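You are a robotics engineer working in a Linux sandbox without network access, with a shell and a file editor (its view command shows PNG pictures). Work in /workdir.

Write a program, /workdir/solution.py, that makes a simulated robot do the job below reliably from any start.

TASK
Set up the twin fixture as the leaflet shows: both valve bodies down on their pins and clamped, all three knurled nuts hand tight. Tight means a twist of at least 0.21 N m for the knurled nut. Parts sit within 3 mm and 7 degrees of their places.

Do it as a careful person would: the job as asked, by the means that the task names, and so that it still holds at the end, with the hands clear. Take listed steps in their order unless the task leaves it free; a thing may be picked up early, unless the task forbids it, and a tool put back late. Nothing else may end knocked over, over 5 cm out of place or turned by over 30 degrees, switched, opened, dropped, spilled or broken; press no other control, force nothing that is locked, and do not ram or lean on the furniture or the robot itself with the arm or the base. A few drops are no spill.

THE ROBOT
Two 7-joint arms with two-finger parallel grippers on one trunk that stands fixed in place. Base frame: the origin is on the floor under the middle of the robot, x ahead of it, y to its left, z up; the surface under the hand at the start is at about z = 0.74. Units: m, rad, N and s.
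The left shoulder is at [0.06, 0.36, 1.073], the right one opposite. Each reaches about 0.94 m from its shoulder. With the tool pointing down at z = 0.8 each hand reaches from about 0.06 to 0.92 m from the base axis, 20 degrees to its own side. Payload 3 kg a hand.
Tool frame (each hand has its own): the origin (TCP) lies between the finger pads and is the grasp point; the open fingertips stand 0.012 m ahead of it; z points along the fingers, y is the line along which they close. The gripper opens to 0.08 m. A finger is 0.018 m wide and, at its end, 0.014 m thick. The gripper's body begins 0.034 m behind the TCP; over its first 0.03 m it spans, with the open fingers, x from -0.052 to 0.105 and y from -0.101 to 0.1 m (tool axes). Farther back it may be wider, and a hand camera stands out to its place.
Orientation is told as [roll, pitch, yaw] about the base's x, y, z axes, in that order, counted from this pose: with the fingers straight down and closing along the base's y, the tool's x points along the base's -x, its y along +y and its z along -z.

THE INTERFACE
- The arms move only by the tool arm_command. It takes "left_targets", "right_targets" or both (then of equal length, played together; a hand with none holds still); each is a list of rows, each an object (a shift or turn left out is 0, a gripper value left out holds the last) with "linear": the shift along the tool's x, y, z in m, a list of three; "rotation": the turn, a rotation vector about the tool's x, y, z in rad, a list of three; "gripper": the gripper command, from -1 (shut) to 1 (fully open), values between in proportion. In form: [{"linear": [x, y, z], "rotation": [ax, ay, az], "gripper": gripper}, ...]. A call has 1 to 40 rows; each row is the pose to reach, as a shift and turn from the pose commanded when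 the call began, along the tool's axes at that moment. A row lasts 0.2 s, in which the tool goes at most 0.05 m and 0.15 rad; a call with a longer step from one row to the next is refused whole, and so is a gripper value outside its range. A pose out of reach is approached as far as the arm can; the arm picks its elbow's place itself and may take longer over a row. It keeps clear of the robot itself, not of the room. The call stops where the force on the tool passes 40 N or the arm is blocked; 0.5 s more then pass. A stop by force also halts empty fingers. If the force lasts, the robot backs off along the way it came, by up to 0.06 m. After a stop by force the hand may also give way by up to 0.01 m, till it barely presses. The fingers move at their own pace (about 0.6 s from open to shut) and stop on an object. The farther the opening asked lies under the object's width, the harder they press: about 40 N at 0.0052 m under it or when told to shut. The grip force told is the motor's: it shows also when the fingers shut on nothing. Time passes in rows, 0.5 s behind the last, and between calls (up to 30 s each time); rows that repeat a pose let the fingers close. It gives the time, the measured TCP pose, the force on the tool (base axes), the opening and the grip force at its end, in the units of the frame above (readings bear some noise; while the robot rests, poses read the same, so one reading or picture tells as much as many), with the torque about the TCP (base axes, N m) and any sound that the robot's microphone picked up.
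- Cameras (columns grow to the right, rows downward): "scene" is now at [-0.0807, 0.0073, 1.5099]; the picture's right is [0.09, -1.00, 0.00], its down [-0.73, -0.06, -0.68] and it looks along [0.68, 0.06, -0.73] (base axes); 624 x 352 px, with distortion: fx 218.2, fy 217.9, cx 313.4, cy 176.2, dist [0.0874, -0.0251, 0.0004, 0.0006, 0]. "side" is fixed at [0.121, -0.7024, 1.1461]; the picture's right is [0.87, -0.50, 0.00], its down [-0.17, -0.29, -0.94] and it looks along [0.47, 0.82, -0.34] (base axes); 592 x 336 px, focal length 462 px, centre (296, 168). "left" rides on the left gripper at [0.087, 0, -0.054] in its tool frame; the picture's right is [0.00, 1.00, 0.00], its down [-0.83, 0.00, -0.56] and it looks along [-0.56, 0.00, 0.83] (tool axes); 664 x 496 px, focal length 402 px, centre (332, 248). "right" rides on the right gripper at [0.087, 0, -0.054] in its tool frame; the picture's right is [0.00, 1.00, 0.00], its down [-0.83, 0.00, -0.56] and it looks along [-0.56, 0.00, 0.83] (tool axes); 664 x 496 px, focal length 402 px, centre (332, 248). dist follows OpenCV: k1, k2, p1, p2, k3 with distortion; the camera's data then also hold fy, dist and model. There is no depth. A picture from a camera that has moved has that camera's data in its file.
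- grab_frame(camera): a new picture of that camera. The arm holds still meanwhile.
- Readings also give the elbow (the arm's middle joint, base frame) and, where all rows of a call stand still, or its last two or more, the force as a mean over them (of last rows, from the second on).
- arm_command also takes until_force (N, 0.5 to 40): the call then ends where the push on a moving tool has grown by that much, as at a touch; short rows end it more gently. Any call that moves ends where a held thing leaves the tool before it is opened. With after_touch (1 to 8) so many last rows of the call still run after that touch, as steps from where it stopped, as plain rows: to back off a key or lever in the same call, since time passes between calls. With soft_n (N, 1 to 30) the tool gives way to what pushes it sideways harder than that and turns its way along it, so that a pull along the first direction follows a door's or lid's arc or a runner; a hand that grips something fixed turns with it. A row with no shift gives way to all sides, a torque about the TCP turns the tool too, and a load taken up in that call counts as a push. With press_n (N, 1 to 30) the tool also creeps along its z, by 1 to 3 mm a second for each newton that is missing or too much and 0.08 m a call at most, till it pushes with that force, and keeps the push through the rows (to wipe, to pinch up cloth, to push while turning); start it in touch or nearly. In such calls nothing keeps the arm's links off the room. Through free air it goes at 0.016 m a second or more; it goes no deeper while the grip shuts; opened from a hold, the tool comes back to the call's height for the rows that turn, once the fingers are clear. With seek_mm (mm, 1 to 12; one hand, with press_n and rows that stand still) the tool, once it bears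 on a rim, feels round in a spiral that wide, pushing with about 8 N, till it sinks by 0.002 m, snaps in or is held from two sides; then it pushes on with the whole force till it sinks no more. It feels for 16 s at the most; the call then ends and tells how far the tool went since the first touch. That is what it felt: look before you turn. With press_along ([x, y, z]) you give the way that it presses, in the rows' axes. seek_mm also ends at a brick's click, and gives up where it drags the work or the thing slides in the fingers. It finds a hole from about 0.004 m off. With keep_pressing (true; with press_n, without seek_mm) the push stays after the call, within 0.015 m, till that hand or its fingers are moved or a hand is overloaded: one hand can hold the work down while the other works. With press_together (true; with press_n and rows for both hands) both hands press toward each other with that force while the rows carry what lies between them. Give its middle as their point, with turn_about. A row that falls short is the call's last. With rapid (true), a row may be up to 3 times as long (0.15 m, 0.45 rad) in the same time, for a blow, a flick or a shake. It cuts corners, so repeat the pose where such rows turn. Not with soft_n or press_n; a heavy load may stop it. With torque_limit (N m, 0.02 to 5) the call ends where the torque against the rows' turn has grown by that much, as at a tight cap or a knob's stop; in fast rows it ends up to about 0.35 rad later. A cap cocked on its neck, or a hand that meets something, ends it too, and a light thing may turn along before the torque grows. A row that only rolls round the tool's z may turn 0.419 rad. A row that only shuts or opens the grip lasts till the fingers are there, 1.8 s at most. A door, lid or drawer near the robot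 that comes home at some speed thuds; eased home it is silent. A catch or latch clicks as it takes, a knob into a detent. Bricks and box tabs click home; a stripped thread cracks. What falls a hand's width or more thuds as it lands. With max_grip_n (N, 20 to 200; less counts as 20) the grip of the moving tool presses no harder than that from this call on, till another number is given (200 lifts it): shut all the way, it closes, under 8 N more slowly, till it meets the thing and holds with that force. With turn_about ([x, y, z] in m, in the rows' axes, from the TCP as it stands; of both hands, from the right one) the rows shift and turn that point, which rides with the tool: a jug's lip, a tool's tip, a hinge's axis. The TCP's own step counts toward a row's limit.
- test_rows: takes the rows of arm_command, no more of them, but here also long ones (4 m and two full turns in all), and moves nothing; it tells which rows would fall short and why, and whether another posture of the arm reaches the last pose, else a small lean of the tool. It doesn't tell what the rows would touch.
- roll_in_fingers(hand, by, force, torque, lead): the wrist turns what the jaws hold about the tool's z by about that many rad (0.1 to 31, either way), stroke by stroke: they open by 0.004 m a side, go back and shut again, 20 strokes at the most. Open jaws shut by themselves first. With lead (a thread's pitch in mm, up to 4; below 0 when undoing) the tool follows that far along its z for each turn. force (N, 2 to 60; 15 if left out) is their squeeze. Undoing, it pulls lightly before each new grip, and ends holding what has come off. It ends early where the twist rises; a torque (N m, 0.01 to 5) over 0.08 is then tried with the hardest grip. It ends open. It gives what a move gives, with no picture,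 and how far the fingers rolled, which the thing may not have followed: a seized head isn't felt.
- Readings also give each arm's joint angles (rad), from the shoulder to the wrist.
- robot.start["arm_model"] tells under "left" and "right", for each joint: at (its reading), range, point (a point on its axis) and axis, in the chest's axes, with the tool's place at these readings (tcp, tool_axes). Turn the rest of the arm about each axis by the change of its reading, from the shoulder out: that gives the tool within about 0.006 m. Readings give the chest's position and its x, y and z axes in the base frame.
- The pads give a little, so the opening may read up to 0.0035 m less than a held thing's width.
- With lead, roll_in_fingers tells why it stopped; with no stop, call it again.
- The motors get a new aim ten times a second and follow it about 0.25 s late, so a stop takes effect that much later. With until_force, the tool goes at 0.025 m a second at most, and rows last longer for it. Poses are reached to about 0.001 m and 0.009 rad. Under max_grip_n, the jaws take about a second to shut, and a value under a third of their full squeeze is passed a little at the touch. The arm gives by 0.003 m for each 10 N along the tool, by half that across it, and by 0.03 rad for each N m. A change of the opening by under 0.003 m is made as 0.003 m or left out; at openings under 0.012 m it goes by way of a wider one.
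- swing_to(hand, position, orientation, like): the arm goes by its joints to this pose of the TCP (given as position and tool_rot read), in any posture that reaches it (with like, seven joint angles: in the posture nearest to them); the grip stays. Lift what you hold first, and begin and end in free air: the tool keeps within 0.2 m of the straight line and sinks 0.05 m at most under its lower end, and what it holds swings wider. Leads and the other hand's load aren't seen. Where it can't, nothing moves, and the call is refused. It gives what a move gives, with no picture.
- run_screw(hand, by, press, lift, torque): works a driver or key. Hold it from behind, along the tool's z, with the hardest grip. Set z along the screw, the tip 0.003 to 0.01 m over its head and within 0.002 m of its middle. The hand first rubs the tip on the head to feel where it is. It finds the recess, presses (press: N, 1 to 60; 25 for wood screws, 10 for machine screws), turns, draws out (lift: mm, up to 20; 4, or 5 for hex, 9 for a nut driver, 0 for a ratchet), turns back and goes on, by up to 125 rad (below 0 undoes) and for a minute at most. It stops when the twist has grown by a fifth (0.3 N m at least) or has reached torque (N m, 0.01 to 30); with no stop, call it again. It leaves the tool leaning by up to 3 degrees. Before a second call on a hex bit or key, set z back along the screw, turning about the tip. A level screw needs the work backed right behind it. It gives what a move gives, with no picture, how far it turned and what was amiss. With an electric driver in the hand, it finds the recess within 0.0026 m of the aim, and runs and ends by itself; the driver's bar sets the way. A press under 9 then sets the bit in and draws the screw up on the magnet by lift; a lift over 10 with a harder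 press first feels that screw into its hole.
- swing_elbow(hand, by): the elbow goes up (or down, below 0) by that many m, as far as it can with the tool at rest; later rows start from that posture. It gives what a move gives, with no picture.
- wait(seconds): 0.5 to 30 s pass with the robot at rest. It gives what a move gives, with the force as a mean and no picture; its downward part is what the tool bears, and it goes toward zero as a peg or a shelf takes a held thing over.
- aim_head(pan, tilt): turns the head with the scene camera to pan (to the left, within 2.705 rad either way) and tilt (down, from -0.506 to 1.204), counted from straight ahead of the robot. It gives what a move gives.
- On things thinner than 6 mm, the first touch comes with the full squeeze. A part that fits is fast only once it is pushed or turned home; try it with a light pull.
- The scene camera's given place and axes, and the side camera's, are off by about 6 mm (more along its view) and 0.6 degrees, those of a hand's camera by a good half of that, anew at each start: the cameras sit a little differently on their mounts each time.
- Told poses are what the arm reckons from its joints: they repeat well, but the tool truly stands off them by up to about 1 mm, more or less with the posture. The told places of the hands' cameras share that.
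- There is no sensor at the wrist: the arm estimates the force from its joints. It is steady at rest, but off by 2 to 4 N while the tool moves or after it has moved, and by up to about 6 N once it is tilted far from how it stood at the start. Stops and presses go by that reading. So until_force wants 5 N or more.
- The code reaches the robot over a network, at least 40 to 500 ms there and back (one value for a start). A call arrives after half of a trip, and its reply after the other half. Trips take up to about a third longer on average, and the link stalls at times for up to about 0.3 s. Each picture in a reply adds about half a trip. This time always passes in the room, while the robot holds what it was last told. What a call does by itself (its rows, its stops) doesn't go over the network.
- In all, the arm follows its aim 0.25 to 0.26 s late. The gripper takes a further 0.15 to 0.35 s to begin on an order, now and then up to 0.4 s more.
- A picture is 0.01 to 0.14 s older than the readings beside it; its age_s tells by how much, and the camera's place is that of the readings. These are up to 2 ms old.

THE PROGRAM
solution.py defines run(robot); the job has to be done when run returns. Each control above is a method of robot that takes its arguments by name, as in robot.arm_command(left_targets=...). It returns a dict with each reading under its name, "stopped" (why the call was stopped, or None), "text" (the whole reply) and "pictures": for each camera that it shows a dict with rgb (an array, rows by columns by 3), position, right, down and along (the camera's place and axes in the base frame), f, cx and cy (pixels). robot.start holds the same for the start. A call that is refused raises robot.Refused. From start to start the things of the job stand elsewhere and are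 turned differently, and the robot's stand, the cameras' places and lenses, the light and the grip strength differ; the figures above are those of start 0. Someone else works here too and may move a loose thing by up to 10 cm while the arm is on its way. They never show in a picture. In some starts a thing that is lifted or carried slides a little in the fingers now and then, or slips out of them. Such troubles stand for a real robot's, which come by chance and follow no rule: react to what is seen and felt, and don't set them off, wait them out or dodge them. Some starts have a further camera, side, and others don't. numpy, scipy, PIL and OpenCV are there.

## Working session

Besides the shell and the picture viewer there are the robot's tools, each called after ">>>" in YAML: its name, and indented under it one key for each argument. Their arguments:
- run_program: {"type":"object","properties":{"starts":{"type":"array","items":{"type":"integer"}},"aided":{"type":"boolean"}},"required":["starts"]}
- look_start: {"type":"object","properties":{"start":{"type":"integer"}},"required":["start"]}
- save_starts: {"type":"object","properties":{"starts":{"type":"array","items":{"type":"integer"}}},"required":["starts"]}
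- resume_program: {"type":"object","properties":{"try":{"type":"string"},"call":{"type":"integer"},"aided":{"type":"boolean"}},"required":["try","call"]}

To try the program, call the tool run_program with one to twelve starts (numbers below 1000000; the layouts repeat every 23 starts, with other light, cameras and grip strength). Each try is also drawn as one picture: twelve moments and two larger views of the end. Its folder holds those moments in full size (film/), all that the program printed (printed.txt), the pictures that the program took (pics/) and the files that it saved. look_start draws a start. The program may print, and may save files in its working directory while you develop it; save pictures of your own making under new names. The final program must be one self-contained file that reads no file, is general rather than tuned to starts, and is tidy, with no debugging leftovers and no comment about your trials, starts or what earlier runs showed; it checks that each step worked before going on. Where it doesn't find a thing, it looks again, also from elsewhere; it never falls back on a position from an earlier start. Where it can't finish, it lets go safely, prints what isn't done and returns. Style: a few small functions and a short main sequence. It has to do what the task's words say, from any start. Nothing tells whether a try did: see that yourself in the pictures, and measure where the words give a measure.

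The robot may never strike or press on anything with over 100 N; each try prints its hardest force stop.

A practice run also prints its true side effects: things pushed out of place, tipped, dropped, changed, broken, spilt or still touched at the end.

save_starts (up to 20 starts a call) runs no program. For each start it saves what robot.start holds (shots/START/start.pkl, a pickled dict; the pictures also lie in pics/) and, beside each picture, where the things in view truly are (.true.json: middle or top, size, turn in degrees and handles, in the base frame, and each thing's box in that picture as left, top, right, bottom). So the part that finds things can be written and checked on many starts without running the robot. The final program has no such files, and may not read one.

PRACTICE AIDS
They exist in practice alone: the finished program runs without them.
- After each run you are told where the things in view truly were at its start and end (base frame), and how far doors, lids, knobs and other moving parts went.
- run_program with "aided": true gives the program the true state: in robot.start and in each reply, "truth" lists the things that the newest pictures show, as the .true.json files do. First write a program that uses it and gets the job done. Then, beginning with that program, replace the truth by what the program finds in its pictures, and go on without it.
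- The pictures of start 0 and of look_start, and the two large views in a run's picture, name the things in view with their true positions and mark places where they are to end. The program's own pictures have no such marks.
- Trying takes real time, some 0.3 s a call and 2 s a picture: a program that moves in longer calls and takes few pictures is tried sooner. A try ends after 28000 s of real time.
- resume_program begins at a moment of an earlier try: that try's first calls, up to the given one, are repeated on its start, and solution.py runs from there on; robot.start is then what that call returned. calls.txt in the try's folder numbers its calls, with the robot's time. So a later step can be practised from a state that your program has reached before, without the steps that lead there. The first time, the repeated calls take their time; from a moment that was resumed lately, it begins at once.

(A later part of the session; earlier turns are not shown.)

```bash
cd /workdir; cat src/e_plan.py
```

```text
# ---------------------------------------------------------------- planning

JAW = np.array([[-10.2, -34], [10.2, -34], [10.2, 13.2], [-10.2, 13.2]], np.float32)      # mm, with a margin
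EASY = 4                    # the cost of a move that needs no second thought
PLAY = 12 * MM              # how much wider than a part the fingers open round it


@dataclass(eq=False)
class Move:
    """A part's way from one place to another in one grip."""
    cost: float
    hand: Hand
    part: Part
    goal: Part
    held: np.ndarray        # the part's pose in the tool's frame
    width: float
    take: np.ndarray        # the tool's poses at both ends
    give: np.ndarray
    rough: bool = False     # the part may turn as the fingers shut


@cache
def holds(kind):
    """The ways to hold a part: the tool's poses on it, the widths between the pads, and costs."""
    found = []
    for (rank, (axis, width, x, z, depth)), turned, pitch in product(enumerate(kind.grips), spins(2 if kind.symmetry else 1), range(-180, 180, 5)):
        tool = shift(x * MM, 0, z * MM) @ axis @ turned @ turn(y=np.radians(pitch)) @ DOWN @ shift(z=-depth * MM)
        solids = [apply(inv(tool), solid) for solid in kind.solids]
        wider = [hull(solid[:, ::2]) for solid in solids if abs(solid[:, 1]).max() > (width / 2 + 0.3) * MM]
        if np.vstack(solids)[:, 2].min() > -30 * MM and not any(cv2.intersectConvexConvex(w / MM, JAW)[0] for w in wider):
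            found.append((tool, width * MM, 0.4 * rank))
    return [np.array(column) for column in zip(*found)]


@cache
def variants(kind, fineness=24):
    """The turns that leave a part as it is."""
    turns = spins(kind.symmetry or fineness)
    return np.vstack([turns, turns @ about(kind.middle, turn(y=np.pi))]) if kind.reversible else turns


def crowding(hand, poses, widths, maps):
    """How near the hand comes to other things at these grips; infinite where it meets them."""
    openings = np.minimum(widths + PLAY, OPEN)
    (fingers, rest), (roomy, _) = (hand.room(poses, openings, heights, maps) for heights in (maps.tight, maps.roomy))
    cost = 3 * np.exp(-rest.clip(0) / (8 * MM)) + np.exp(-fingers.clip(0) / MM) + 0.7 * (roomy < 0)
    return np.where((fingers > 0.4 * MM) & (rest > 2 * MM), cost, np.inf)


def blinded(poses, part, maps):
    """Whether something stands between the camera and the part's foot as the hand nears these grips."""
    eyes = lattice([87], (-18, 18), [-74]) @ poses[:, :3, :3].swapaxes(1, 2) + poses[:, None, :3, 3]
    line = np.linspace(part.foot, eyes, 21)[4:]
    return (line[..., 2] < maps.tight[cells(line)]).any((0, 2))


def grips(hand, part, maps):
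    """For each way to hold a part where it is, the best pose of the tool and its cost."""
    tools, widths, costs = holds(part.kind)
    poses = part.pose @ variants(part.kind) @ tools[:, None]
    cost = hand.strain(poses) + costs[:, None]
    able = np.isfinite(cost)
    cost[able] += crowding(hand, poses[able], widths[able.nonzero()[0]], maps) + 1.2 * blinded(poses[able], part, maps)
    best = np.arange(len(tools)), cost.argmin(1)
    return poses[best], cost[best]


def stopovers(bench, maps, part, seat):
    """Free spots on the bench and on the fixture's rim where a part can be set down on its way."""
    def free(points, margin):
        level = (abs(maps.tight - points[0, 2]) < 2 * MM) & bench.area
        return points[cv2.distanceTransform(level.astype(np.uint8), cv2.DIST_L2, 3)[cells(points)] * CELL > margin]

    size = norm(part.kind.points[:, :2], axis=1).max()
    spots = free(apply(bench.fixture, lattice(range(-200, 121, 40), range(-480, 481, 40), [-20])), size + 35 * MM)
    spots = spots[np.argsort(norm(spots - seat.middle, axis=1) + 0.5 * norm(spots - part.middle, axis=1))][:32:2]
    rim = np.vstack([lattice((-44, 44), (-120, -50, 50, 120), [0]), lattice((-20, 20), (-150, 150), [0])])
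    return [*spots, *free(apply(bench.fixture, rim), min(size, 10 * MM))]


def link(hands, start, goal, options, level):
    """The best move between two places; level asks for a grip along the part's axis."""
    tools, widths, _ = holds(start.kind)
    moves = []
    for hand in hands:
        (takes, first), (gives, second) = options(hand, start), options(hand, goal)
        cost = np.where(level & (tools[:, 2, 2] > -0.999), np.inf, first + second)
        best = cost.argmin()
        moves.append(Move(cost[best], hand, start, goal, inv(tools[best]), widths[best], takes[best], gives[best]))
    return min(moves, key=lambda move: move.cost)


def plan(bench, hands, part, seat, detour):
    """The best move of a part to its seat or, as a detour, to a stopover that turns it upright or brings it within reach."""
    kind, maps = part.kind, bench.heights(without=part)
    options = cache(lambda hand, place: grips(hand, place, maps))
    if not detour:
        return link(hands, part, seat, options, kind is NUT)

    def by_way_of(stop):
        move = link(hands, part, stop, options, False)
        move.cost += np.inf if gaps(stop.pose, kind.cloud, maps.roomy) < -MM else 50 * (stop.middle[2] - bench.z)
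        choice = sum(np.isfinite(options(hand, stop)[1]).mean() for hand in hands)
        move.cost += 1 + min(link(hands, stop, seat, options, kind is NUT).cost, 100 - 50 * choice + 50 * stop.distance(seat))
        return move

    spots = stopovers(bench, maps, part, seat)
    for rest in sorted((SAME, *kind.tumbles), key=lambda rest: -round(rest[2, 2])):
        turns = spins(1 if kind.symmetry == 0 and abs(rest[2, 2]) > 0.9 else 8)
        move = min((by_way_of(Part(kind, resting(kind, spin @ rest, spot))) for spot in spots for spin in turns), key=lambda move: move.cost)
        if np.isfinite(move.cost):
            break
    return move


def pull_clear(bench, hand, part):
    """The best move that pinches a hemmed-in part any way that fits and takes it to open bench."""
    maps, points = bench.heights(without=part), np.vstack(part.solids)
    above = part.foot + [0, 0, max(14 * MM, np.ptp(points[:, 2]) - 25 * MM)]
    takes = np.array([shift(*above) @ spin @ DOWN @ shift(off * MM) for spin in spins(36) for off in range(-12, 13, 3)])
    widths = 2 * abs((points - above) @ takes[:, :3, 1].T).max(0)
    cost = 40 + hand.strain(takes) + 3 * blinded(takes, part, maps) + 250 * norm(takes[:, :3, 3] - above, axis=1)
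    cost += sum(crowding(hand, takes, share * widths, maps) for share in (0, 0.5, 1)) + np.where(widths < OPEN - 6 * MM, 0, np.inf)
    moves = []
    for spot in stopovers(bench, maps, part, part)[:16]:
        way = shift(*spot - part.foot)
        total = cost + hand.strain(way @ takes) + crowding(hand, way @ takes, widths, maps) + 20 * norm(spot - part.foot)
        best, goal = total.argmin(), Part(part.kind, way @ part.pose)
        moves.append(Move(total[best], hand, part, goal, inv(takes[best]) @ part.pose, widths[best], takes[best], way @ takes[best], True))
    return min(moves, key=lambda move: move.cost)


def next_move(bench, hands, parts, seat):
    """The first easy move among these parts, else the best one, else one that clears a neighbour away."""
    moves = []
    for detour, part in product((False, True), parts):
        moves.append(plan(bench, hands, part, seat, detour))
        if moves[-1].cost < EASY + 3 * detour:
            return min(moves, key=lambda move: move.cost)
    hemmed_in = [part for part in parts if bench.heights(without=part).wide[cells(part.foot)] > part.foot[2] + 5 * MM]
    moves += [pull_clear(bench, hand, part) for hand, part in product(hands, hemmed_in)]
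    neighbours = [(other.distance(part), other) for part, other in product(parts, bench.loose) if other is not part]
    for distance, other in sorted(neighbours, key=lambda entry: entry[0]):
        if distance < 0.1 and not any(np.isfinite(move.cost) for move in moves):
            moves.append(plan(bench, hands, other, other, True))
    return min((move for move in moves if np.isfinite(move.cost)), key=lambda move: move.cost, default=None)
```

```bash
cd /workdir; cat src/f_job.py
```

```text
# ---------------------------------------------------------------- handling a part

HOVER = 60 * MM
PITCH = 1.25                                # mm, of the studs' thread
SNUG, TIGHT, AMPLE = 0.22, 0.25, 0.34       # N m: to run a nut down to, to accept with a margin, to stop at
PECKS = [SAME] * 2 + [shift(radius * MM * np.sin(angle), radius * MM * np.cos(angle)) @ turn(z=0.017 * np.sin(2 * angle))
                      for radius, angle in product((0.8, 1.7), np.radians((180, 0, 120, 300, 240, 60)))]


def locate(bench, hand, part):
    """Looks at a part from close by and gives it as it truly lies."""
    view = hand.look()
    seeds = [Part(part.kind, shift(*offset) @ part.pose) for offset in lattice(range(-6, 7, 3), range(-6, 7, 3), [0])]
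    for found in vote([view], [bench.sightings(view, seeds)]):
        if found.matches(part, 12 * MM):
            bench.forget(part)
            bench.loose.append(found)
            return found
    raise Failed('it is not where it was seen')


def in_hand(view, kind, held):
    """Where a part sits in the fingers, in which it may have slid."""
    axes, expected = turn(z=yaw_of(view.tool)), Part(kind, view.tool @ held)
    part = Part(kind, *fit([view], kind, expected.pose, (MM, 0.4 * MM, 0.3 * MM, 0.01, 0.02, 0.01), axes))
    if part.score < 0.55 or not part.matches(expected, 1.2 * MM, 0.04):
        slides = [shift(z=-down * MM) @ view.tool @ turn(y=tilt) @ held for down, tilt in product((0, 3, 6), (-0.15, 0, 0.15))]
        fits = [Part(kind, *fit([view], kind, pose, (0.5 * MM, 0.4 * MM, 3 * MM, 0.01, 0.1, 0.01), axes)) for pose in slides]
        part = max([part] + [slid for slid in fits if slid.score > 0.55], key=lambda other: other.score - 20 * other.distance(expected))
    return inv(view.tool) @ part.pose if part.score > 0.4 else held


def seated(view, seat):
    part = Part(seat.kind, *fit([view], seat.kind, seat.pose, (2 * MM, 2 * MM, 0.4 * MM, 0.01, 0.01, 0.03), reaches=(6, 3, 2)))
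    return view.sees(seat.middle) and part.score > 0.45 and part.matches(seat, 2.5 * MM, 0.1)


def pick(bench, move):
    """Takes a part; gives the tool's pose where it did."""
    hand = move.hand
    hand.travel(raised(move.take, HOVER), bench.heights(), opening=move.width + 30 * MM)
    part = locate(bench, hand, move.part)
    take = min(part.pose @ variants(part.kind, 180) @ inv(move.held), key=lambda pose: apart(pose, move.take))
    if apart(take, move.take) > 3 * MM and np.isinf(crowding(hand, raised(take, MM), move.width, bench.heights(without=part))):
        raise Failed('something is in the way')
    hand.move(raised(take, 40 * MM), opening=move.width + PLAY)
    if hand.feel(take, step=5 * MM):
        raise Failed('the fingers met something')
    hand.grip(0)
    if move.rough and hand.width > 4 * MM:
        move.width = hand.width
    if not hand.holds(move.width):
        raise Failed('the grip missed')
    bench.forget(part)
    return take


def put(bench, move, give, entry):
    """Brings the held part down where the tool's pose says, feeling round for its seat if need be."""
    hand, kind, held, goal = move.hand, move.part.kind, move.held, give @ move.held
    hand.travel(raised(give, entry + 12 * MM), bench.heights(), apply(held, kind.cloud))
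    for peck in PECKS if entry else PECKS[:1]:
        held = held if move.rough else in_hand(hand.look(), kind, held)
        give = about(goal[:3, 3], peck) @ goal @ inv(held)
        hand.feel(raised(give, hand.pose[2, 3] - give[2, 3]), raised(give, -3 * MM))
        if not hand.holds(move.width):
            raise Failed('it slipped out of the fingers')
        if hand.reading[2, 3] < give[2, 3] + 2.5 * MM:
            return
        hand.move(raised(hand.pose, 5 * MM))
    raise Failed('it would not go down')


def let_go(hand):
    hand.grip(hand.width + PLAY)
    hand.move(raised(hand.pose, HOVER), step=20 * MM)


def run_down(hand):
    """Spins the nut between the fingers till it bears."""
    for _ in range(4):
        if hand.note(hand.robot.roll_in_fingers(hand=hand.name, by=31, torque=SNUG, lead=PITCH)):
            return


def nip_up(hand, width):
    """Turns the nut between the fingers in small steps; gives the most twist that it bore over six of them."""
    start, most = hand.pose, 0.0
    for _ in range(3):
        hand.grip(0)
        twists = [0.0] * 5
        while most < AMPLE and len(twists) < 33 and hand.holds(width) and not hand.play([hand.pose @ turn(z=0.022)]):
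            twists.append(hand.torque[2])
            most = max(most, np.mean(twists[-6:]))
        hand.grip(width + PLAY)
        if most >= AMPLE:
            break
        hand.move(start)
    return most


def carry(bench, move, final):
    """Takes a part to its goal; if that fails it is laid back where it was."""
    hand, kind = move.hand, move.part.kind
    take = pick(bench, move)
    try:
        put(bench, move, move.give, final * kind.entry * MM)
    except Failed:
        if hand.holds(move.width):
            put(bench, move, take, 0)
        raise
    if not final:
        bench.loose.append(move.goal)
    elif kind is NUT:
        run_down(hand)
    let_go(hand)


# ---------------------------------------------------------------- the job

TOUR = ((0.47, 0.5, 0.3), (0.7, 0.48, 0.2), (0.7, 0.17, 0.2), (0.47, 0.15, 0.3))     # x, y to the arm's side, pitch
CLOSE_UPS = ((-0.35, 0), (0.05, 0.8), (0.3, -0.3), (0.05, -1.5))                      # pitch, yaw
PLATE_TOP = 0.76


class Job:
    def __init__(self, robot):
        self.hands, self.errors = [Hand(robot, 'left'), Hand(robot, 'right')], (Failed, robot.Refused)
        self.hand, self.bench, self.placed, self.mishaps, self.asides = self.hands[0], None, [], [], cycle((0, 0.03, 0.06))

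    def persist(self, tries, step, *arguments):
        """Repeats a step till it tells that it worked."""
        for _ in range(tries):
            try:
                if step(*arguments):
                    return True
            except self.errors as why:
                print(f'{step.__name__}: {why}')
        return False

    def go(self, hand, pose):
        """Takes an empty hand to a pose, or as far above it as clears the bench."""
        if self.bench is None:
            hand.move(pose, opening=OPEN)
        else:
            maps = self.bench.heights()
            hand.travel(raised(pose, max(20 * MM - min(hand.room(pose, OPEN, maps.roomy, maps)), 0)), maps, opening=OPEN)

    def park(self, hand):
        if apart(hand.pose, hand.home) > 0.01:
            self.go(hand, hand.home)
        return True

    def use(self, hand):
        """Gets the other arm out of this one's way."""
        self.hand = hand
        self.park(self.hands[hand is self.hands[0]])

    def visit(self, hand, poses):
        """Takes a picture from each pose."""
        self.use(hand)
        views = []
        for pose in poses:
            self.go(hand, pose)
            views.append(hand.look())
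        return views

    def tour(self, aside):
        """Each hand's pictures of its half of the bench."""
        return {hand: self.visit(hand, [tool_pose((x - aside, (y - aside) * hand.side, 1.1), 0, pitch) for x, y, pitch in TOUR])
                for hand in self.hands}

    def survey(self):
        """Finds the fixture, calibrates both cameras on it and maps the bench."""
        aside = next(self.asides)
        views = self.tour(aside)
        plate, holes = max((find_plate(view, PLATE_TOP) for view in sum(views.values(), [])), key=lambda entry: entry[1])
        if holes < 5:
            raise Failed('the fixture is not in sight')
        found = {}
        for hand in reversed(self.hands):
            point = plate[:3, 3] + [0, 0.03 * hand.side, 0]
            views[hand] += self.visit(hand, [hand.lookout(point, 0.265 + aside, *angles) for angles in CLOSE_UPS])
            found[hand] = solve_mount(views[hand], plate)
        fixture = found[self.hands[0]][1]
        for hand, (mount, plate) in found.items():
            hand.calibrate(mount, fixture @ inv(plate), views[hand], fixture)
        self.bench = Bench(fixture, sum(views.values(), []), self.placed)
        return True

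    def search(self, seat, kind, points):
        """Looks for a missing part round these points, then all over the bench; tells whether the seat is filled."""
        for point in points:
            if self.bench.lacks(kind):
                hand = min(self.hands, key=lambda hand: norm(point - hand.shoulder) - 0.15 * (hand is self.hand))
                views = self.visit(hand, [hand.lookout(np.r_[point[:2], PLATE_TOP], 0.26, 0.35, yaw) for yaw in (0.5, -0.5, -1.5)])
                if sum(seated(view, seat) for view in views) > 1:
                    return True
                self.bench.notice(views)
        if self.bench.lacks(kind):
            self.bench = Bench(self.bench.fixture, sum(self.tour(next(self.asides)).values(), []), self.placed)
        return False

    def choose(self, goal):
        """The next move toward a seat that the arm is known to be able to make, if there is one."""
        def rank(part):
            return part.middle[1] + (part.score < 0.25) + 2 * sum(part.matches(other, 15 * MM) for other in self.mishaps)

        while move := next_move(self.bench, self.hands, sorted(self.bench.of(goal.kind), key=rank), goal):
            self.use(move.hand)
            way = [raised(move.take, HOVER), move.take, raised(move.take, HOVER), raised(move.give, HOVER), move.give]
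            if move.hand.reaches(*way):
                break
            move.hand.shunned.append(move.give if move.hand.reaches(*way[:2]) else move.take)
        return move

    def recover(self, move, seat):
        """Sets down what the hand still holds and finds out where the part is."""
        hand = move.hand
        self.mishaps.append(move.part)
        hand.shunned += [move.take, move.give]
        self.bench.forget(move.part)
        if hand.holds(move.width):
            hand.feel(raised(hand.pose, -0.2), step=5 * MM)
        let_go(hand)
        return self.search(seat, move.part.kind, [hand.pose[:3, 3], seat.middle])

    def install(self, seat):
        """Makes one move toward a seat; tells whether the seat is filled."""
        goal, parts = Part(seat.kind, raised(seat.pose, LET_GO.get(seat.kind, 0))), self.bench.of(seat.kind)
        move = self.choose(goal)
        if move is None:
            for hand in self.hands:
                hand.shunned.clear()
            self.bench.forget(*parts)
            return self.search(seat, seat.kind, [part.middle for part in parts + [seat]])
        try:
            carry(self.bench, move, move.goal is goal)
        except self.errors as why:
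            print(f'{move.part.kind.name}: {why}')
            return self.recover(move, seat)
        if move.goal is not goal:
            return False
        return seated(move.hand.look(), seat) or self.search(seat, seat.kind, [seat.middle]) or self.bench.lacks(seat.kind)

    def tighten(self, seat):
        """Tightens a nut that has been run down; tells whether it is tight."""
        maps = self.bench.heights(without=seat)
        move = link(self.hands, seat, seat, lambda hand, place: grips(hand, place, maps), True)
        if np.isinf(move.cost):
            raise Failed('the nut is out of reach')
        hand = move.hand
        self.use(hand)
        hand.travel(raised(move.take, 30 * MM), self.bench.heights(), opening=move.width + PLAY)
        hand.feel(move.take, step=5 * MM)
        tight = nip_up(hand, move.width) >= TIGHT
        if not tight:
            run_down(hand)
        let_go(hand)
        return tight and seated(hand.look(), seat)

    def set_up(self):
        """Does the leaflet's steps in their order; tells how that went."""
        if not self.persist(3, self.survey):
            return 'Not done: the fixture and the leaflet were not found.'
        seats = [Part(kind, self.bench.fixture @ shift(0, y * MM, z * MM) @ turn(z=yaw)) for kind, y, z, yaw in STEPS]
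        for seat in seats:
            if not self.persist(16, self.install, seat):
                return 'Not done, still to be seated: ' + ', '.join(left.kind.name for left in seats[len(self.placed):])
            self.placed.append(seat)
        for hand in self.hands:
            hand.shunned.clear()
        loose = sum(not self.persist(3, self.tighten, seat) for seat in seats if seat.kind is NUT)
        return f'Not done: {loose} of the nuts did not come tight.' if loose else 'Done: all parts are seated and the nuts are tight.'


def run(robot):
    job = Job(robot)
    print(job.set_up())
    for hand in job.hands:
        job.persist(2, job.park, hand)
```

```bash
cd /workdir; cat dev/spy.py; cat dev/probe3.py; cat brief.py; cat t16.py t17.py t26.py t27.py t30.py t31.py off.py; ls runs | tail -30
```

```text
# ---- DEV ONLY
import pickle, time, traceback, zlib, base64
np.set_printoptions(suppress=True, linewidth=200, precision=1)
class Spy:
    def __init__(s, robot):
        s.r = robot; s.start = robot.start; s.Refused = robot.Refused; s.n = 0; s.clock = 0; s.f = open('texts.txt', 'w'); s.truth = []; s.pics = 0; s.tw = []
    def __getattr__(s, name):
        def f(**kw):
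            s.n += 1
            o = getattr(s.r, name)(**kw)
            s.last = o; s.clock = o.get('clock', s.clock); s.truth = o.get('truth', s.truth)
            opts = {k: (len(v) if k.endswith('targets') else v) for k, v in kw.items()}
            s.f.write(f'#{s.n} {name} {opts}\n{o["text"]}\n'); s.f.flush()
            h = 'left' if 'left_targets' in kw or kw.get('hand') == 'left' else 'right'
            if name == 'arm_command': s.tw.append('|%.0f|' % o[h + '_finger_force'] if 'max_grip_n' in kw else '%.0f' % (100 * o[h + '_wrist_torque'][2]))
            if name == 'roll_in_fingers': say('   roll', np.array(o[h + '_position']) * 1e3, o.get('fingers rolled'), o.get('strokes'), o['stopped'])
            elif name == 'test_rows' and 'fall short' in o['text']: say('   test:', o['text'][:200])
            elif o['stopped'] and 'as was asked' not in o['stopped']: say('   STOP', np.array(o[h + '_position']) * 1e3, o[h + '_width'], o['stopped'])
            for k in o:
                if 'sound' in k or 'heard' in k: say('   SOUND', k, o[k])
            return o
        return f
def six(p): return np.r_[p[:3, 3] * 1000, np.degrees(rotvec(p))]
LOG = open('log.txt', 'w'); real_print = print
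def print(*a):
    real_print(*a, file=LOG, flush=True)
    if str(a[0]).startswith(('Done', 'Not done')): real_print(*a)
def say(*a): print(f'#{SPY.n} t{SPY.clock:.0f}', *a)
def desc(h, p): return f'({p[0,3]:.3f},{p[1,3]:.3f},{p[2,3]-.74:.3f}) y{np.degrees(wrap(yaw_of(p))):.0f} p{np.degrees(np.arctan2(p[2,0],-p[2,2])):.0f} st{h.stretch(p):.3f} w{wrap(yaw_of(p)-h.bearing(p)):.1f}'
def true_near(part):
    T = [t for t in SPY.truth if part.kind.name.split()[-1] in t['name'] and part.kind.name.split()[0] in t['name'] and norm(np.array(t['centre']) - part.middle) < 0.03]
    return ' true ' + str([((np.array(t['centre']) - part.middle) * 1e3, t.get('yaw'), t.get('tilt')) for t in T]) if T else ''
def hook(name, after=None, before=None, owner=None):
    old = getattr(owner, name) if owner else globals()[name]
    def new(*a, **k):
        if before: before(*a, **k)
        r = old(*a, **k)
        if after: after(r, *a, **k)
        return r
    new.__name__ = name
    setattr(owner, name, new) if owner else globals().__setitem__(name, new)
def dump_state(job):
    B = job.bench; pk = lambda L: [(KINDS.index(p.kind), p.pose, p.score) for p in L]
    d = dict(B.__dict__, loose=pk(B.loose), placed=pk(B.placed), cal=[(h.calibration.mount, h.calibration.base, h.calibration.bench_colour) for h in job.hands])
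    open(f'state_{SPY.n:04d}.b64', 'wb').write(base64.b64encode(zlib.compress(pickle.dumps(d))))
hook('carry', before=lambda b, m, final: say(f'{m.part.kind.name} {"" if final else "ROUGH STOPOVER " if m.rough else "STOPOVER "}{m.hand.name} c{m.cost:.1f} w{m.width*1e3:.0f}', desc(m.hand, m.take), '->', desc(m.hand, m.give)))
hook('locate', lambda r, b, h, p: say('   located', (r.middle - p.middle) * 1e3, f'{np.degrees(r.lean(p)):.1f}deg sc {r.score:.2f}', 'loose', len(b.loose), true_near(r)))
hook('in_hand', lambda r, v, k, held: say('   in hand', (Part(k, v.tool @ r).middle - Part(k, v.tool @ held).middle) * 1e3, np.degrees(rotvec(r @ inv(held))), f'sc {fit([v], k, v.tool @ r, (0,) * 6, reaches=(2,))[1]:.2f} w {v.width*1e3:.1f}', true_near(Part(k, v.tool @ r))))
hook('seated', lambda r, v, s: say('   seated', r, *(lambda p, sc: ((p[:3, 3] - s.pose[:3, 3]) * 1e3, round(sc, 2)))(*fit([v], s.kind, s.pose, (2 * MM, 2 * MM, 0.4 * MM, 0.01, 0.01, 0.03), reaches=(6, 3, 2))), true_near(s)))
hook('feel', lambda r, h, *c, **k: (len(c) > 1 or r) and say('   feel', r, (h.reading[:3, 3] - c[-1][:3, 3]) * 1e3 - [0, 0, 3 * (len(c) > 1)], 'F', SPY.last[h.name + '_force']), owner=Hand)
hook('choose', before=lambda j, g: dump_state(j), owner=Job)
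hook('search', lambda r, j, s, k, p: say('   search ->', r, [(p.middle * 1e3, round(float(p.score), 2), round(p.pose[2, 2])) for p in j.bench.of(k)], 'TRUE', [(t['centre'], t.get('tilt')) for t in SPY.truth if k.name in t['name']]), owner=Job)
hook('survey', lambda r, j, *a: say('survey', six(j.bench.fixture), [six(h.calibration.mount) for h in j.hands], six(j.hands[1].calibration.base), 'leaflet', len(j.bench.leaflet), [(k.name[:4], len(j.bench.of(k))) for k in KINDS]), owner=Job)
hook('nip_up', lambda r, h, w: say(f'   twist {r:.2f}', ' '.join(SPY.tw)), before=lambda h, w: setattr(SPY, 'tw', []))
real_run = run
def run(robot):
    global SPY
    SPY = Spy(robot)
    try: real_run(SPY)
    finally: say('end')

def probe(job):
    seats = [s for s in job.placed if s.kind is NUT]
    maps = job.bench.heights(without=seats[0]); seat = seats[0]
    def yaw(h):
        SPY.grab_frame(camera=h.name)
        T = [t.get('yaw') for t in SPY.truth if 'nut' in t['name'] and norm(np.array(t['centre']) - seat.middle) < 0.02]
        return T[0] if T else None
    for seat in seats:
        maps = job.bench.heights(without=seat)
        move = link(job.hands, seat, seat, lambda hand, place: grips(hand, place, maps), True)
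        h = move.hand; job.use(h)
        h.travel(raised(move.take, 30 * MM), job.bench.heights(), opening=move.width + PLAY)
        if yaw(h) is not None: break
    h.look(); h.feel(move.take, step=5 * MM)
    def stroke(tag, n, step, pics=False):
        T, Y, W = [], [], []
        for i in range(n):
            h.play([h.pose @ turn(z=step)]); T.append(round(h.torque[2] * 100)); W.append(round(h.width * 1e4) % 100)
            if pics and i % 3 == 2: Y.append(yaw(h))
        say('   PROBE', tag, T, Y, W if pics else '')
    say('   PROBE yaw', yaw(h))
    stroke('open-', 15, -0.04); stroke('open+', 15, 0.04)
    h.play([h.pose], 0, max_grip_n=200); say('   PROBE force', SPY.last[h.name + '_finger_force'])
    stroke('shut-', 15, -0.04, True); stroke('shut+', 36, 0.04, True)
    h.grip(move.width + PLAY); h.move(h.pose @ turn(z=-1.44)); stroke('open+', 36, 0.04)
    let_go(h)
hook('set_up', lambda r, j: r.startswith('Done') and probe(j), owner=Job)
import sys,re,os
# anomalies only
for d in sys.argv[1:]:
    print('=====',d);last=None;shown=None;pecks=0
    for l in open(f'{d}/log.txt' if os.path.exists(f'{d}/log.txt') else f'{d}/printed.txt'):
        l=l.rstrip();t=re.sub(r'^#\d+ t\d+ ','',l);bad=False
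        if not t.startswith('   ') and '->' in t and l.startswith('#'):
            last=l;pecks=0
            if 'STOPOVER' in t or float(re.search(r' c([\d.]+)',t)[1])>4:print(l);shown=l
            continue
        v=[float(x) for x in re.findall(r'-?\d+\.\d*',t)]
        if t.startswith('   located'):bad=max(map(abs,v[:3]))>4 or v[4]<0.55
        elif t.startswith('   in hand'):bad=max(map(abs,v[:3]))>2.6 or max(map(abs,v[3:6]))>2 or v[6]<0.55
        elif t.startswith('   feel'):bad=abs(v[2])>1.5
        elif t.startswith('   seated'):bad='False' in t or v[3]<0.5
        elif t.startswith('   roll'):bad=not(t.endswith('None') or 'asked' in t)
        elif t.startswith('survey'):l=l[:40]+l[l.index('leaflet'):];bad=True
        else:bad=True
        if bad:
            if last and shown!=last and not t.startswith(('end','Done','Not','   twist')):print(last);shown=last
            print(re.sub(r' +',' ',l.replace('array','').replace('; the commanded pose is now the measured one',''))[:420])
from t14 import *
import zlib,base64
def state(path):
    d=pickle.loads(zlib.decompress(base64.b64decode(open(path).read())));B=Bench.__new__(Bench);B.__dict__=d
    B.loose=[Part(KINDS[k],p,sc) for k,p,sc in B.loose];B.placed=[Part(KINDS[k],p,sc) for k,p,sc in B.placed];return B
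def draw(B,out='tmp/o.png'):
    m=B.heights().tight;im=cv2.applyColorMap(np.clip(np.sqrt(np.clip(m-B.z,0,1))*700,0,255).astype(np.uint8),cv2.COLORMAP_JET)[::-1,::-1]
    cv2.imwrite(out,im)
if __name__=='__main__':
    B=state(sys.argv[1]);draw(B)
    print([(p.kind.name[:4],(p.middle*1e3).round(),round(p.score,2)) for p in B.loose])
    kind=STEPS[len(B.placed)][0];H=[Hand(R,'left'),Hand(R,'right')]
    for p in B.of(kind):
        maps=B.heights(without=p);tools,widths,costs=holds(kind)
        for h in H:
            P=(p.pose@variants(kind)@tools[:,None]);W=np.broadcast_to(widths[:,None],P.shape[:2]).ravel();P=P.reshape(-1,4,4)
            ok=np.isfinite(h.strain(P));print(h.name,ok.sum())
            f,r=h.room(P[ok],np.minimum(W[ok]+PLAY,OPEN),maps.tight,maps)
            o=np.argsort(-np.minimum(f,r))[:12]
            for i in o:
                Q=P[ok][i];w=np.stack(h.wrist(Q),-2)
                print(desc(h,Q),f'w{W[ok][i]*1e3:.0f} fingers {f[i]*1e3:.1f} hand {gaps(Q,HAND,maps.roomy)*1e3:.1f} wrist',(w[:,2]-WRIST_RADIUS-maps.wide[cells(w)])*1e3)
from t16 import *
B=state(sys.argv[1]);H=[Hand(R,'left'),Hand(R,'right')]
kind,y,z,yaw=STEPS[len(B.placed)];seat=Part(kind,B.fixture@shift(0,y*MM,z*MM)@turn(z=yaw));goal=Part(kind,raised(seat.pose,LET_GO.get(kind,0)))
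for i in range(4):
    t0=time.time();m=next_move(B,H,B.of(kind),goal)
    print(f'{m.part.kind.name[:6]} {"" if m.goal is goal else "STOP"} {m.hand.name[0]} c{m.cost:.1f} w{m.width*1e3:.0f}',desc(m.hand,m.take),'->',desc(m.hand,m.give),f'{time.time()-t0:.1f}s')
    B.loose.remove(m.part)
    if m.goal is goal:break
    B.loose.append(m.goal)
from off import *
import re
C=pickle.load(open('tmp/cal3.pkl','rb'))
def pics(d):
    T=open(f'{d}/texts.txt').read().split('\n#');fs=[f for f in sorted(glob.glob(f'{d}/pics/*.png')) if '/000_' not in f]
    return dict(zip([int(b.lstrip('#').split()[0]) for b in T if 'grab_frame' in b.split('\n')[0]],fs))
def view_at(d,f,w):
    arm='left' if 'left' in f else 'right';x,pl=C[d,arm][:2];return view_of(f,Calibration(twist(x[:6]),C[d,'left'][1]@inv(pl)),w)
if __name__=='__main__':
  for d in ['runs/014_start'+s for s in sys.argv[1:]]:
    P=pics(d);L=open(d+'/printed.txt').read().splitlines();fx=C[d,'left'][1];print(d);first=False
    for i,l in enumerate(L):
        if re.match(r'#\d+ t\d+ [a-z].* -> ',l):name=l.split(' c')[0][:40]+(' c'+l.split(' c')[1][:12] if 'clamp' in l else '');first='STOPOVER' not in l
        if 'in hand' in l and first:
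            first=False;v=view_at(d,P[int(l.split()[0][1:])],float(re.search(r' w ([\d.]+)',l)[1])*MM)
            p,s=fit([v],PLATE,fx,(1.5*MM,1.5*MM,0,0,0,0));e=edges(v,PLATE,p,2)
            n=0
            while i+2*n<len(L) and 'in hand' in L[i+2*n]:n+=1
            print(f'  {name:42s}',((p-fx)[:2,3]*1e3).round(1),f'sc {s:.2f} n {len(e[3])} pecks {n}')
from t26 import *
d='runs/015_start18';P=pics(d)
ks=[k for k in P if 63<k<76];print(ks)
for n in ks: cv2.imwrite(f'tmp/a{n}.png',cv2.imread(P[n]))
os.system('python3 mm.py 2 1 '+' '.join(f'tmp/a{n}.png' for n in ks[:4]))
# collect first in-hand pictures with truth
from t16 import *
from t26 import pics
import re
out=[]
for d in sorted(glob.glob('runs/01[24]_*')):
    P=pics(d);B=state(sorted(glob.glob(d+'/state_*.b64'))[0]);L=open(d+'/printed.txt').read().splitlines();first=False
    seats=[Part(k,B.fixture@shift(0,y*MM,z*MM)@turn(z=yaw)) for k,y,z,yaw in STEPS]
    for l in L:
        m=re.match(r'#\d+ t\d+ ([a-z ]+?) (STOPOVER )?(left|right) c.*-> \((.*?)\)',l)
        if m: first=not m[2];kind=next(k for k in KINDS if k.name==m[1]);arm=m[3];g=np.array(eval(m[4]))
        if 'in hand' in l and first:
            first=False;v=[float(x) for x in re.findall(r'-?\d+\.\d*',l.split('in hand')[1])]
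            if len(v)<11:continue
            seat=min((s for s in seats if s.kind is kind),key=lambda s:norm(s.middle[:2]-g[:2]))
            exp=raised(seat.pose,LET_GO.get(kind,0)+(kind.entry+12)*MM)
            out.append(dict(d=d,n=int(l.split()[0][1:]),f=P[int(l.split()[0][1:])],kind=KINDS.index(kind),cal=B.cal[arm=='right'],w=v[7]*MM,exp=exp,delta=v[:3],rot=v[3:6],err=v[8:11],arm=arm))
pickle.dump(out,open('tmp/inhand.pkl','wb'));print(len(out))
from off import *
exec(open('src/f_job.py').read())
from multiprocessing import Pool
E=pickle.load(open('tmp/inhand.pkl','rb'))
def variant(view,kind,held,aheads,downs,tilts,lat,pen,need):
    axes, expected = turn(z=yaw_of(view.tool)), Part(kind, view.tool @ held)
    part = Part(kind, *fit([view], kind, expected.pose, (MM, 0.4 * MM, 0.3 * MM, 0.01, 0.02, 0.01), axes))
    if part.score < 0.55 or not part.matches(expected, 1.2 * MM, 0.04):
        slides = [shift(z=-down * MM) @ view.tool @ twist([ahead * MM, 0, 0, 0, tilt, 0]) @ held for ahead, down, tilt in product(aheads,downs,tilts)]
        fits = [Part(kind, *fit([view], kind, pose, (lat*MM, 0.4 * MM, 3 * MM, 0.01, 0.1, 0.01), axes)) for pose in slides]
        part = max([part] + [f for f in fits if f.score>need], key=lambda other: other.score - pen * other.distance(expected))
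    return inv(view.tool) @ part.pose if part.score > 0.4 else held
VARS=[((-3,0,3),(0,3,6),(-.2,0,.2),1,10,0),((0,),(0,3,6),(-.15,0,.15),0.5,20,0.55),((0,),(0,3,6),(-.15,0,.15),0.3,20,0.55),((-2,0,2),(0,3,6),(-.15,0,.15),0.5,30,0.55)]
def one(e):
    k=KINDS[e['kind']];v=view_of(e['f'],Calibration(*e['cal']),e['w'])
    # expected: undo the logged fit's change
    exp=e['exp'];held=inv(v.tool)@exp
    old=Part(k,v.tool@variant(v,k,held,*VARS[0])).middle
    true=old+np.array(e['err'])*MM
    exp=shift(*(old-np.array(e['delta'])*MM-Part(k,exp).middle))@exp;held=inv(v.tool)@exp
    return [np.r_[(Part(k,exp).middle-true)*1e3,0]]+[np.r_[(Part(k,v.tool@h).middle-true)*1e3,np.degrees(norm(rotvec(h@inv(held))))] for h in [variant(v,k,held,*V) for V in VARS]]
if __name__=='__main__':
    R=np.array(Pool(os.cpu_count()).map(one,E))
    for d in set(e['d'] for e in E):
        for a in('left','right'):
            i=[j for j,e in enumerate(E) if e['d']==d and e['arm']==a]
            if i:R[i,:,:3]-=np.median(R[i,1,:3],axis=0)
    H=norm(R[:,:,:2],axis=2);print(np.percentile(H,[50,90,97,100],axis=0).T)
    for e,r,h in zip(E,R,H):
        if h[1:].max()>1.8:print(e['d'][5:],e['n'],KINDS[e['kind']].name[:6],' | '.join(str(x.round(1)) for x in r))
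import pickle,glob,time,json,sys,os
for f in sorted(glob.glob('/workdir/src/[a-e]_*.py')): exec(compile(open(f).read(),f,'exec'))
np.set_printoptions(suppress=True,linewidth=170,precision=2)
def truth(s):
    T={}
    for c in ('scene','left','right','side'):
        for t in json.load(open(f'/workdir/shots/{s%23}/pics/000_{c}.true.json'))['things']:T[tuple(t['centre'])]=t
    return list(T.values())
def load(s):
    cache=f'/workdir/tmp/cal2_{s}.pkl'
    L=pickle.load(open(sorted(glob.glob(f'/workdir/runs/*_start{s}/log.pkl'))[0],'rb'))
    V=[View(p,0.08,Calibration(SAME,SAME)) for n,t,o,p in L]
    for v,(n,t,o,p) in zip(V,L):v.arm=n;v.tag=t;v.raw=p['rgb']
    if not os.path.exists(cache):
        plate=max((find_plate(v,0.76) for v in V[:8]),key=lambda e:e[1])[0]
        pickle.dump({n:solve_mount([v for v in V if v.arm==n],plate) for n in('left','right')},open(cache,'wb'))
    cal=pickle.load(open(cache,'rb'))
    for n in('left','right'):
        c=Calibration(cal[n][0],cal['left'][1]@inv(cal[n][1]));W=[v for v in V if v.arm==n]
        for v in W:v.correct(c)
        c.bench_colour=bench_colour(W,cal['left'][1])
        for v in W:v.correct(c)
    return V,cal
def tile(view,kind,pose,size=220,raw=None,text=''):
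    pts,_=outline(view,kind,pose);u=view.project(pts);a=view.project(apply(pose,kind.points));c=(a.max(0)+a.min(0))/2;h=np.ptp(a,axis=0).max()/2+10;k=size/(2*h)
    M=np.array([[-k,0,size/2+k*c[0]],[0,-k,size/2+k*c[1]]]);im=cv2.warpAffine(np.ascontiguousarray(view.raw if raw is None else raw),M,(size,size),flags=cv2.INTER_CUBIC)
    hid=hidden(view,pts,pad_boxes(view.width))
    for q,h in zip(u@M[:,:2].T+M[:,2],hid):cv2.circle(im,tuple(q.round().astype(int)),1,(255,255,0) if h else (255,0,255),-1)
    cv2.putText(im,text,(3,14),0,0.45,(255,255,0),1)
    return im
def sheet(T,cols,out='/workdir/tmp/o.png'):
    T=list(T)
    while len(T)%cols:T.append(T[0]*0)
    cv2.imwrite(out,np.vstack([np.hstack(T[i:i+cols]) for i in range(0,len(T),cols)])[...,::-1])

def pic(path):
    d=json.load(open(path[:-4]+'.json'));d['rgb']=cv2.imread(path)[...,::-1].copy();return d
def view_of(path,cal=Calibration(SAME,SAME),width=0.08):
    p=pic(path);v=View(p,width,cal);v.raw=p['rgb'];return v
011_start0
012_start0
012_start16
012_start2
012_start6
013_start0
014_start1
014_start10
014_start11
014_start14
014_start17
014_start2
014_start21
014_start3
014_start4
014_start5
014_start7
014_start9
015_start1
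015_start11
015_start12
015_start13
015_start15
015_start18
015_start19
015_start20
015_start22
015_start3
015_start7
015_start8
```

```bash
cd /workdir; nproc; free -g | head -2; python3 brief.py runs/015_start1 | grep -v "feel False \[.* -3" | cut -c1-260 | head -90
```

```text
2
               total        used        free      shared  buff/cache   available
Mem:               3           0           3           0           0           3
===== runs/015_start1
#35 t64 survey [690.7 -1. 760.7 0. leaflet 20 [('loca', 4), ('valv', 2), ('heel', 2), ('brid', 1), ('stra', 2), ('wash', 3), ('knur', 3)]
#36 t64 locating pin left c0.6 w8 (0.500,0.022,0.038) y-90 p-0 st0.475 w-0.1 -> (0.691,-0.073,0.046) y-120 p-0 st0.682 w-0.7
#42 t99 STOP [583.2 -19.2 807.7] 0.0 stopped in row 10 (left hand): the held thing left the tool
locating pin: stopped in row 10 (left hand): the held thing left the tool
#50 t115 seated False [0. 0. 0.] 0.0
#50 t115 seated False [0. 0. 0.] 0.0
#50 t115 seated False [0. 0. 0.] 0.0
#50 t115 search -> False [(([830.3, 358. , 757.7]), 0.98, 1), (([650. , 309.5, 757.7]), 0.85, 1), (([718.3, 465.8, 757.7]), 0.7, 1), (([593.3, -18.7, 749.7]), 0.77, 0)] TRUE [([0.593, -0.017, 0.749], 90), ([0.648, 0.312, 0.757], 0), ([0.829, 0.36, 0.757], 0), 
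#63 t144 locating pin left c1.1 w8 (0.830,0.357,0.038) y-105 p5 st0.684 w-1.0 -> (0.691,-0.029,0.046) y-60 p5 st0.674 w0.3
#69 t159 STOP [812.5 306. 794.8] 0.0 stopped in row 6 (left hand): the held thing left the tool
locating pin: stopped in row 6 (left hand): the held thing left the tool
#77 t175 seated False [0. 0. 0.] 0.0
#77 t175 seated False [0. 0. 0.] 0.0
#77 t175 seated False [0. 0. 0.] 0.0
#77 t175 search -> False [(([718.3, 465.8, 757.7]), 0.7, 1), (([593.3, -18.7, 749.7]), 0.77, 0), (([821.3, 325.4, 757.7]), 0.62, 1)] TRUE [([0.593, -0.017, 0.749], 90), ([0.69, -0.072, 0.765], 0), ([0.82, 0.327, 0.757], 0), ([0.716, 0.467, 0.757], 0)]
#78 t175 locating pin left c1.7 w8 (0.821,0.325,0.038) y-45 p-0 st0.680 w0.0 -> (0.691,-0.029,0.046) y-75 p-0 st0.658 w0.0
#85 t194 in hand [0. 0. 0.] [0. 0. 0.] sc 0.12 w 6.7 true [(([-0.6, 0.3, -4.8]), 95.0, 0)]
#86 t199 feel True [-0.2 0.1 3.7] F [1.0, 0.5, 0.0]
#88 t200 in hand [0. 0. 0.] [0. 0. 0.] sc 0.24 w 6.7 true [(([-1.1, 1.2, -4.7]), 95.0, 1)]
#89 t202 feel True [-0.6 0.2 3.9] F [-0.6, 0.2, -0.9]
#91 t204 in hand [0. 0. 0.] [0. 0. 0.] sc 0.19 w 6.7 true [(([-0.9, 0.8, -3.9]), 95.0, 0)]
#92 t206 feel True [-0.9 0.9 3.5] F [-0.6, 0.6, -0.6]
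#94 t207 in hand [0. 0. 0.] [0. 0. 0.] sc 0.26 w 6.7 true [(([-0.7, 1.1, -4.1]), 95.0, 0)]
#95 t210 feel True [-0.3 -0.1 3.6] F [0.4, -1.3, 0.5]
#97 t211 in hand [0. 0. 0.] [0. 0. 0.] sc 0.16 w 6.7 true [(([-0.8, 0.9, -4.2]), 95.0, 0)]
#98 t214 feel True [-1.1 0.8 3.6] F [-0.1, 0.8, 0.5]
#100 t214 in hand [0. 0. 0.] [0. 0. 0.] sc 0.21 w 6.7 true [(([-1.1, 1. , -4.1]), 94.0, 0)]
#101 t218 feel True [-0.1 -0.1 3.4] F [2.2, -1.3, -0.7]
#103 t218 in hand [0. 0. 0.] [0. 0. 0.] sc 0.14 w 6.7 true [(([-0.1, 0.9, -4.1]), 94.0, 0)]
#104 t221 feel True [0. 0.6 3.4] F [1.4, 1.2, -2.1]
#106 t222 in hand [0. 0. 0.] [0. 0. 0.] sc 0.12 w 6.7 true [(([-0.1, 1. , -4. ]), 96.0, 1)]
#107 t225 feel True [-1. -0.2 3.5] F [0.4, 0.8, -1.7]
#109 t226 in hand [0. 0. 0.] [0. 0. 0.] sc 0.17 w 6.7 true [(([-0.8, 1.1, -4. ]), 95.0, 0)]
#110 t229 feel True [-0.2 0.8 3.9] F [1.0, 0.8, -1.0]
#112 t230 in hand [0. 0. 0.] [0. 0. 0.] sc 0.25 w 6.7 true [(([-1.2, 1. , -4.7]), 95.0, 3)]
#113 t233 feel True [-1.1 -0.8 3.5] F [2.8, -1.1, -0.4]
#115 t234 in hand [0. 0. 0.] [0. 0. 0.] sc 0.11 w 6.7 true [(([-0.4, -0. , -4.5]), 95.0, 2)]
#116 t236 feel True [-1. 1.1 3.9] F [-0.2, 2.2, -0.2]
#118 t237 in hand [0. 0. 0.] [0. 0. 0.] sc 0.16 w 6.7 true [(([-0.9, 1.3, -4.4]), 94.0, 1)]
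#119 t240 feel True [ 0.4 -0.1 3.4] F [2.7, -0.5, 0.7]
#121 t241 in hand [0. 0. 0.] [0. 0. 0.] sc 0.07 w 6.7 true [(([-0.9, 0.4, -3.9]), 94.0, 1)]
#122 t244 feel True [0.4 1.1 3.5] F [3.9, -1.4, -1.3]
#124 t245 in hand [0. 0. 0.] [0. 0. 0.] sc 0.09 w 6.7 true [(([-0.8, 1.1, -4. ]), 96.0, 1)]
#125 t248 feel True [-1.7 -0.3 3.5] F [0.0, 0.4, -0.1]
#128 t257 in hand [ 0. -0. -3.7] [-0.1 1.3 0. ] sc 0.68 w 6.7 true [(([-1. , 0.4, -0.2]), 125.0, 1)]
locating pin: it would not go down
#130 t261 feel True [ 0.2 -0.3 199.8] F [0.2, 1.6, 1.0]
#138 t276 seated False [0. 0. 0.] 0.0
#138 t276 seated False [0. 0. 0.] 0.0
#138 t276 seated False [0. 0. 0.] 0.0
#138 t276 search -> False [(([718.3, 465.8, 757.7]), 0.7, 1), (([593.3, -18.7, 749.7]), 0.77, 0), (([819.8, 325.7, 757.7]), 0.63, 1)] TRUE [([0.593, -0.017, 0.749], 90), ([0.69, -0.072, 0.765], 0), ([0.819, 0.327, 0.757], 0), ([0.716, 0.467, 0.757], 0)]
#139 t276 locating pin left c1.7 w8 (0.718,0.466,0.038) y-45 p-0 st0.585 w-0.2 -> (0.691,-0.029,0.046) y-105 p-0 st0.658 w-0.5
#147 t299 in hand [ 0.1 -0.1 -3.2] [-0.1 0.2 0. ] sc 0.84 w 6.7 true [(([-0.6, 1. , -0.8]), 156.0, 0)]
#152 t307 locating pin left c0.6 w8 (0.820,0.326,0.038) y-60 p-0 st0.678 w-0.2 -> (0.691,0.027,0.046) y-75 p-0 st0.630 w-0.0
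#158 t321 STOP [798.8 255.6 810.3] 0.0 stopped in row 8 (left hand): the held thing left the tool
locating pin: stopped in row 8 (left hand): the held thing left the tool
#166 t336 seated False [0. 0. 0.] 0.0
#166 t336 seated False [0. 0. 0.] 0.0
#166 t336 seated False [0. 0. 0.] 0.0
#166 t336 search -> False [(([593.3, -18.7, 749.7]), 0.77, 0), (([840.7, 334.3, 749.7]), 0.79, 0)] TRUE [([0.593, -0.017, 0.749], 90), ([0.69, -0.072, 0.765], 0), ([0.84, 0.336, 0.749], 90), ([0.69, -0.028, 0.765], 0)]
#167 t336 locating pin STOPOVER left c16.1 w18 (0.593,-0.019,0.017) y-12 p-30 st0.512 w1.2 -> (0.640,-0.125,0.038) y-150 p60 st0.654 w-1.1
#191 t415 locating pin STOPOVER left c68.6 w18 (0.837,0.338,0.018) y-48 p-5 st0.687 w-0.0 -> (0.643,0.116,0.038) y45 p-5 st0.545 w2.0
#203 t466 locating pin STOPOVER right c15.0 w18 (0.641,0.113,0.037) y45 p-30 st0.592 w-0.7 -> (0.641,0.054,0.046) y135 p60 st0.642 w1.0
#228 t533 valve body left c1.5 w50 (0.563,0.228,0.019) y-108 p-0 st0.445 w-0.8 -> (0.691,-0.052,0.049) y-90 p-0 st0.669 w-0.2
#236 t556 feel True [ 0.4 -0.4 11.6] F [0.3, -0.8, -1.6]
#239 t560 feel True [-0.3 -0.4 11.6] F [0.4, -1.0, -1.9]
#242 t564 feel True [-0.1 0.1 11.5] F [1.0, -0.5, -1.5]
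#275 t638 heel post left c0.4 w16 (0.635,0.233,0.040) y-58 p-0 st0.508 w-0.0 -> (0.691,0.133,0.048) y-75 p-0 st0.587 w-0.2
#282 t655 in hand [0. 0. 0.] [0. 0. 0.] sc 0.10 w 14.5 true [(([ -4.5, 13.9, -12.9]), -148.0, 16)]
#283 t657 feel True [ 0.1 -0.1 22.6] F [1.2, 0.4, -1.2]
#285 t658 in hand [0. 0. 0.] [0. 0. 0.] sc 0.10 w 14.5 true [(([ -5.2, 15.1, -12.5]), -149.0, 21)]
#286 t661 feel True [-1. 0.2 22. ] F [-1.0, -0.5, -1.2]
#288 t662 in hand [0. 0. 0.] [0. 0. 0.] sc 0.13 w 14.5 true [(([ -5.4, 17.1, -10.6]), -150.0, 28)]
#292 t669 seated False [ 0.1 0.7 -0. ] 0.13 true [(([-6.7, 24. , -5.2]), -164.0, 90)]
#298 t682 seated False [1.8 0.9 0. ] 0.11 true [(([-6.7, 24. , -5.2]), -164.0, 90)]
#298 t682 seated False [ 2.4 -1.4 0. ] 0.04 true [(([-6.7, 24. , -5.2]), -164.0, 90)]
#298 t682 seated False [-3. -0.7 0. ] 0.19 true [(([-6.7, 24. , -5.2]), -164.0, 90)]
#298 t682 search -> False [(([684.1, 155.9, 769.1]), 0.8, 0)] TRUE [([0.684, 0.157, 0.768], 90), ([0.69, -0.134, 0.772], 0)]
#299 t682 heel post STOPOVER left c16.3 w16 (0.686,0.149,0.036) y-75 p-5 st0.571 w-0.2 -> (0.491,0.232,0.016) y-90 p-5 st0.374 w-0.5
#311 t728 heel post right c12.5 w16 (0.491,0.227,0.017) y90 p-30 st0.590 w-0.2 -> (0.683,0.137,0.046) y150 p60 st0.688 w1.2
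#324 t762 bridge clamp right c0.8 w26 (0.827,-0.303,0.019) y136 p-0 st0.689 w1.5 -> (0.691,-0.001,0.064) y90 p-0 st0.641 w0.3
#332 t787 feel True [0.7 1.4 8.3] F [1.6, 0.3, 1.5]
#334 t788 in hand [-0. 0.3 -3.8] [-0.1 -0.1 0. ] sc 0.81 w 25.8 true [(([-0.3, 0.1, -0.4]), -90.0, 1)]
#335 t790 feel True [1.3 0.3 4. ] F [-1.2, 0.5, -1.5]
#342 t798 strap clamp STOPOVER right c2.4 w26 (0.627,-0.391,0.015) y55 p-0 st0.493 w0.2 -> (0.611,-0.361,0.015) y-45 p-0 st0.476 w-1.6
#379 t896 washer right c0.0 w23 (0.753,-0.405,0.032) y44 p-0 st0.614 w0.0 -> (0.691,-0.105,0.078) y90 p-0 st0.594 w0.4
#391 t924 washer right c0.0 w23 (0.749,-0.345,0.032) y46 p-0 st0.609 w-0.0 -> (0.691,-0.001,0.078) y90 p-0 st0.640 w0.3
#403 t950 washer right c0.7 w23 (0.745,-0.285,0.032) y15 p-5 st0.592 w-0.6 -> (0.690,0.102,0.078) y60 p-5 st0.680 w-0.4
#411 t974 in hand [0.1 0.2 0.1] [ 0.2 -0.9 -0. ] sc 0.50 w 21.8 true [(([-1. , -0.7, -0.2]), -41.0, 2)]
```

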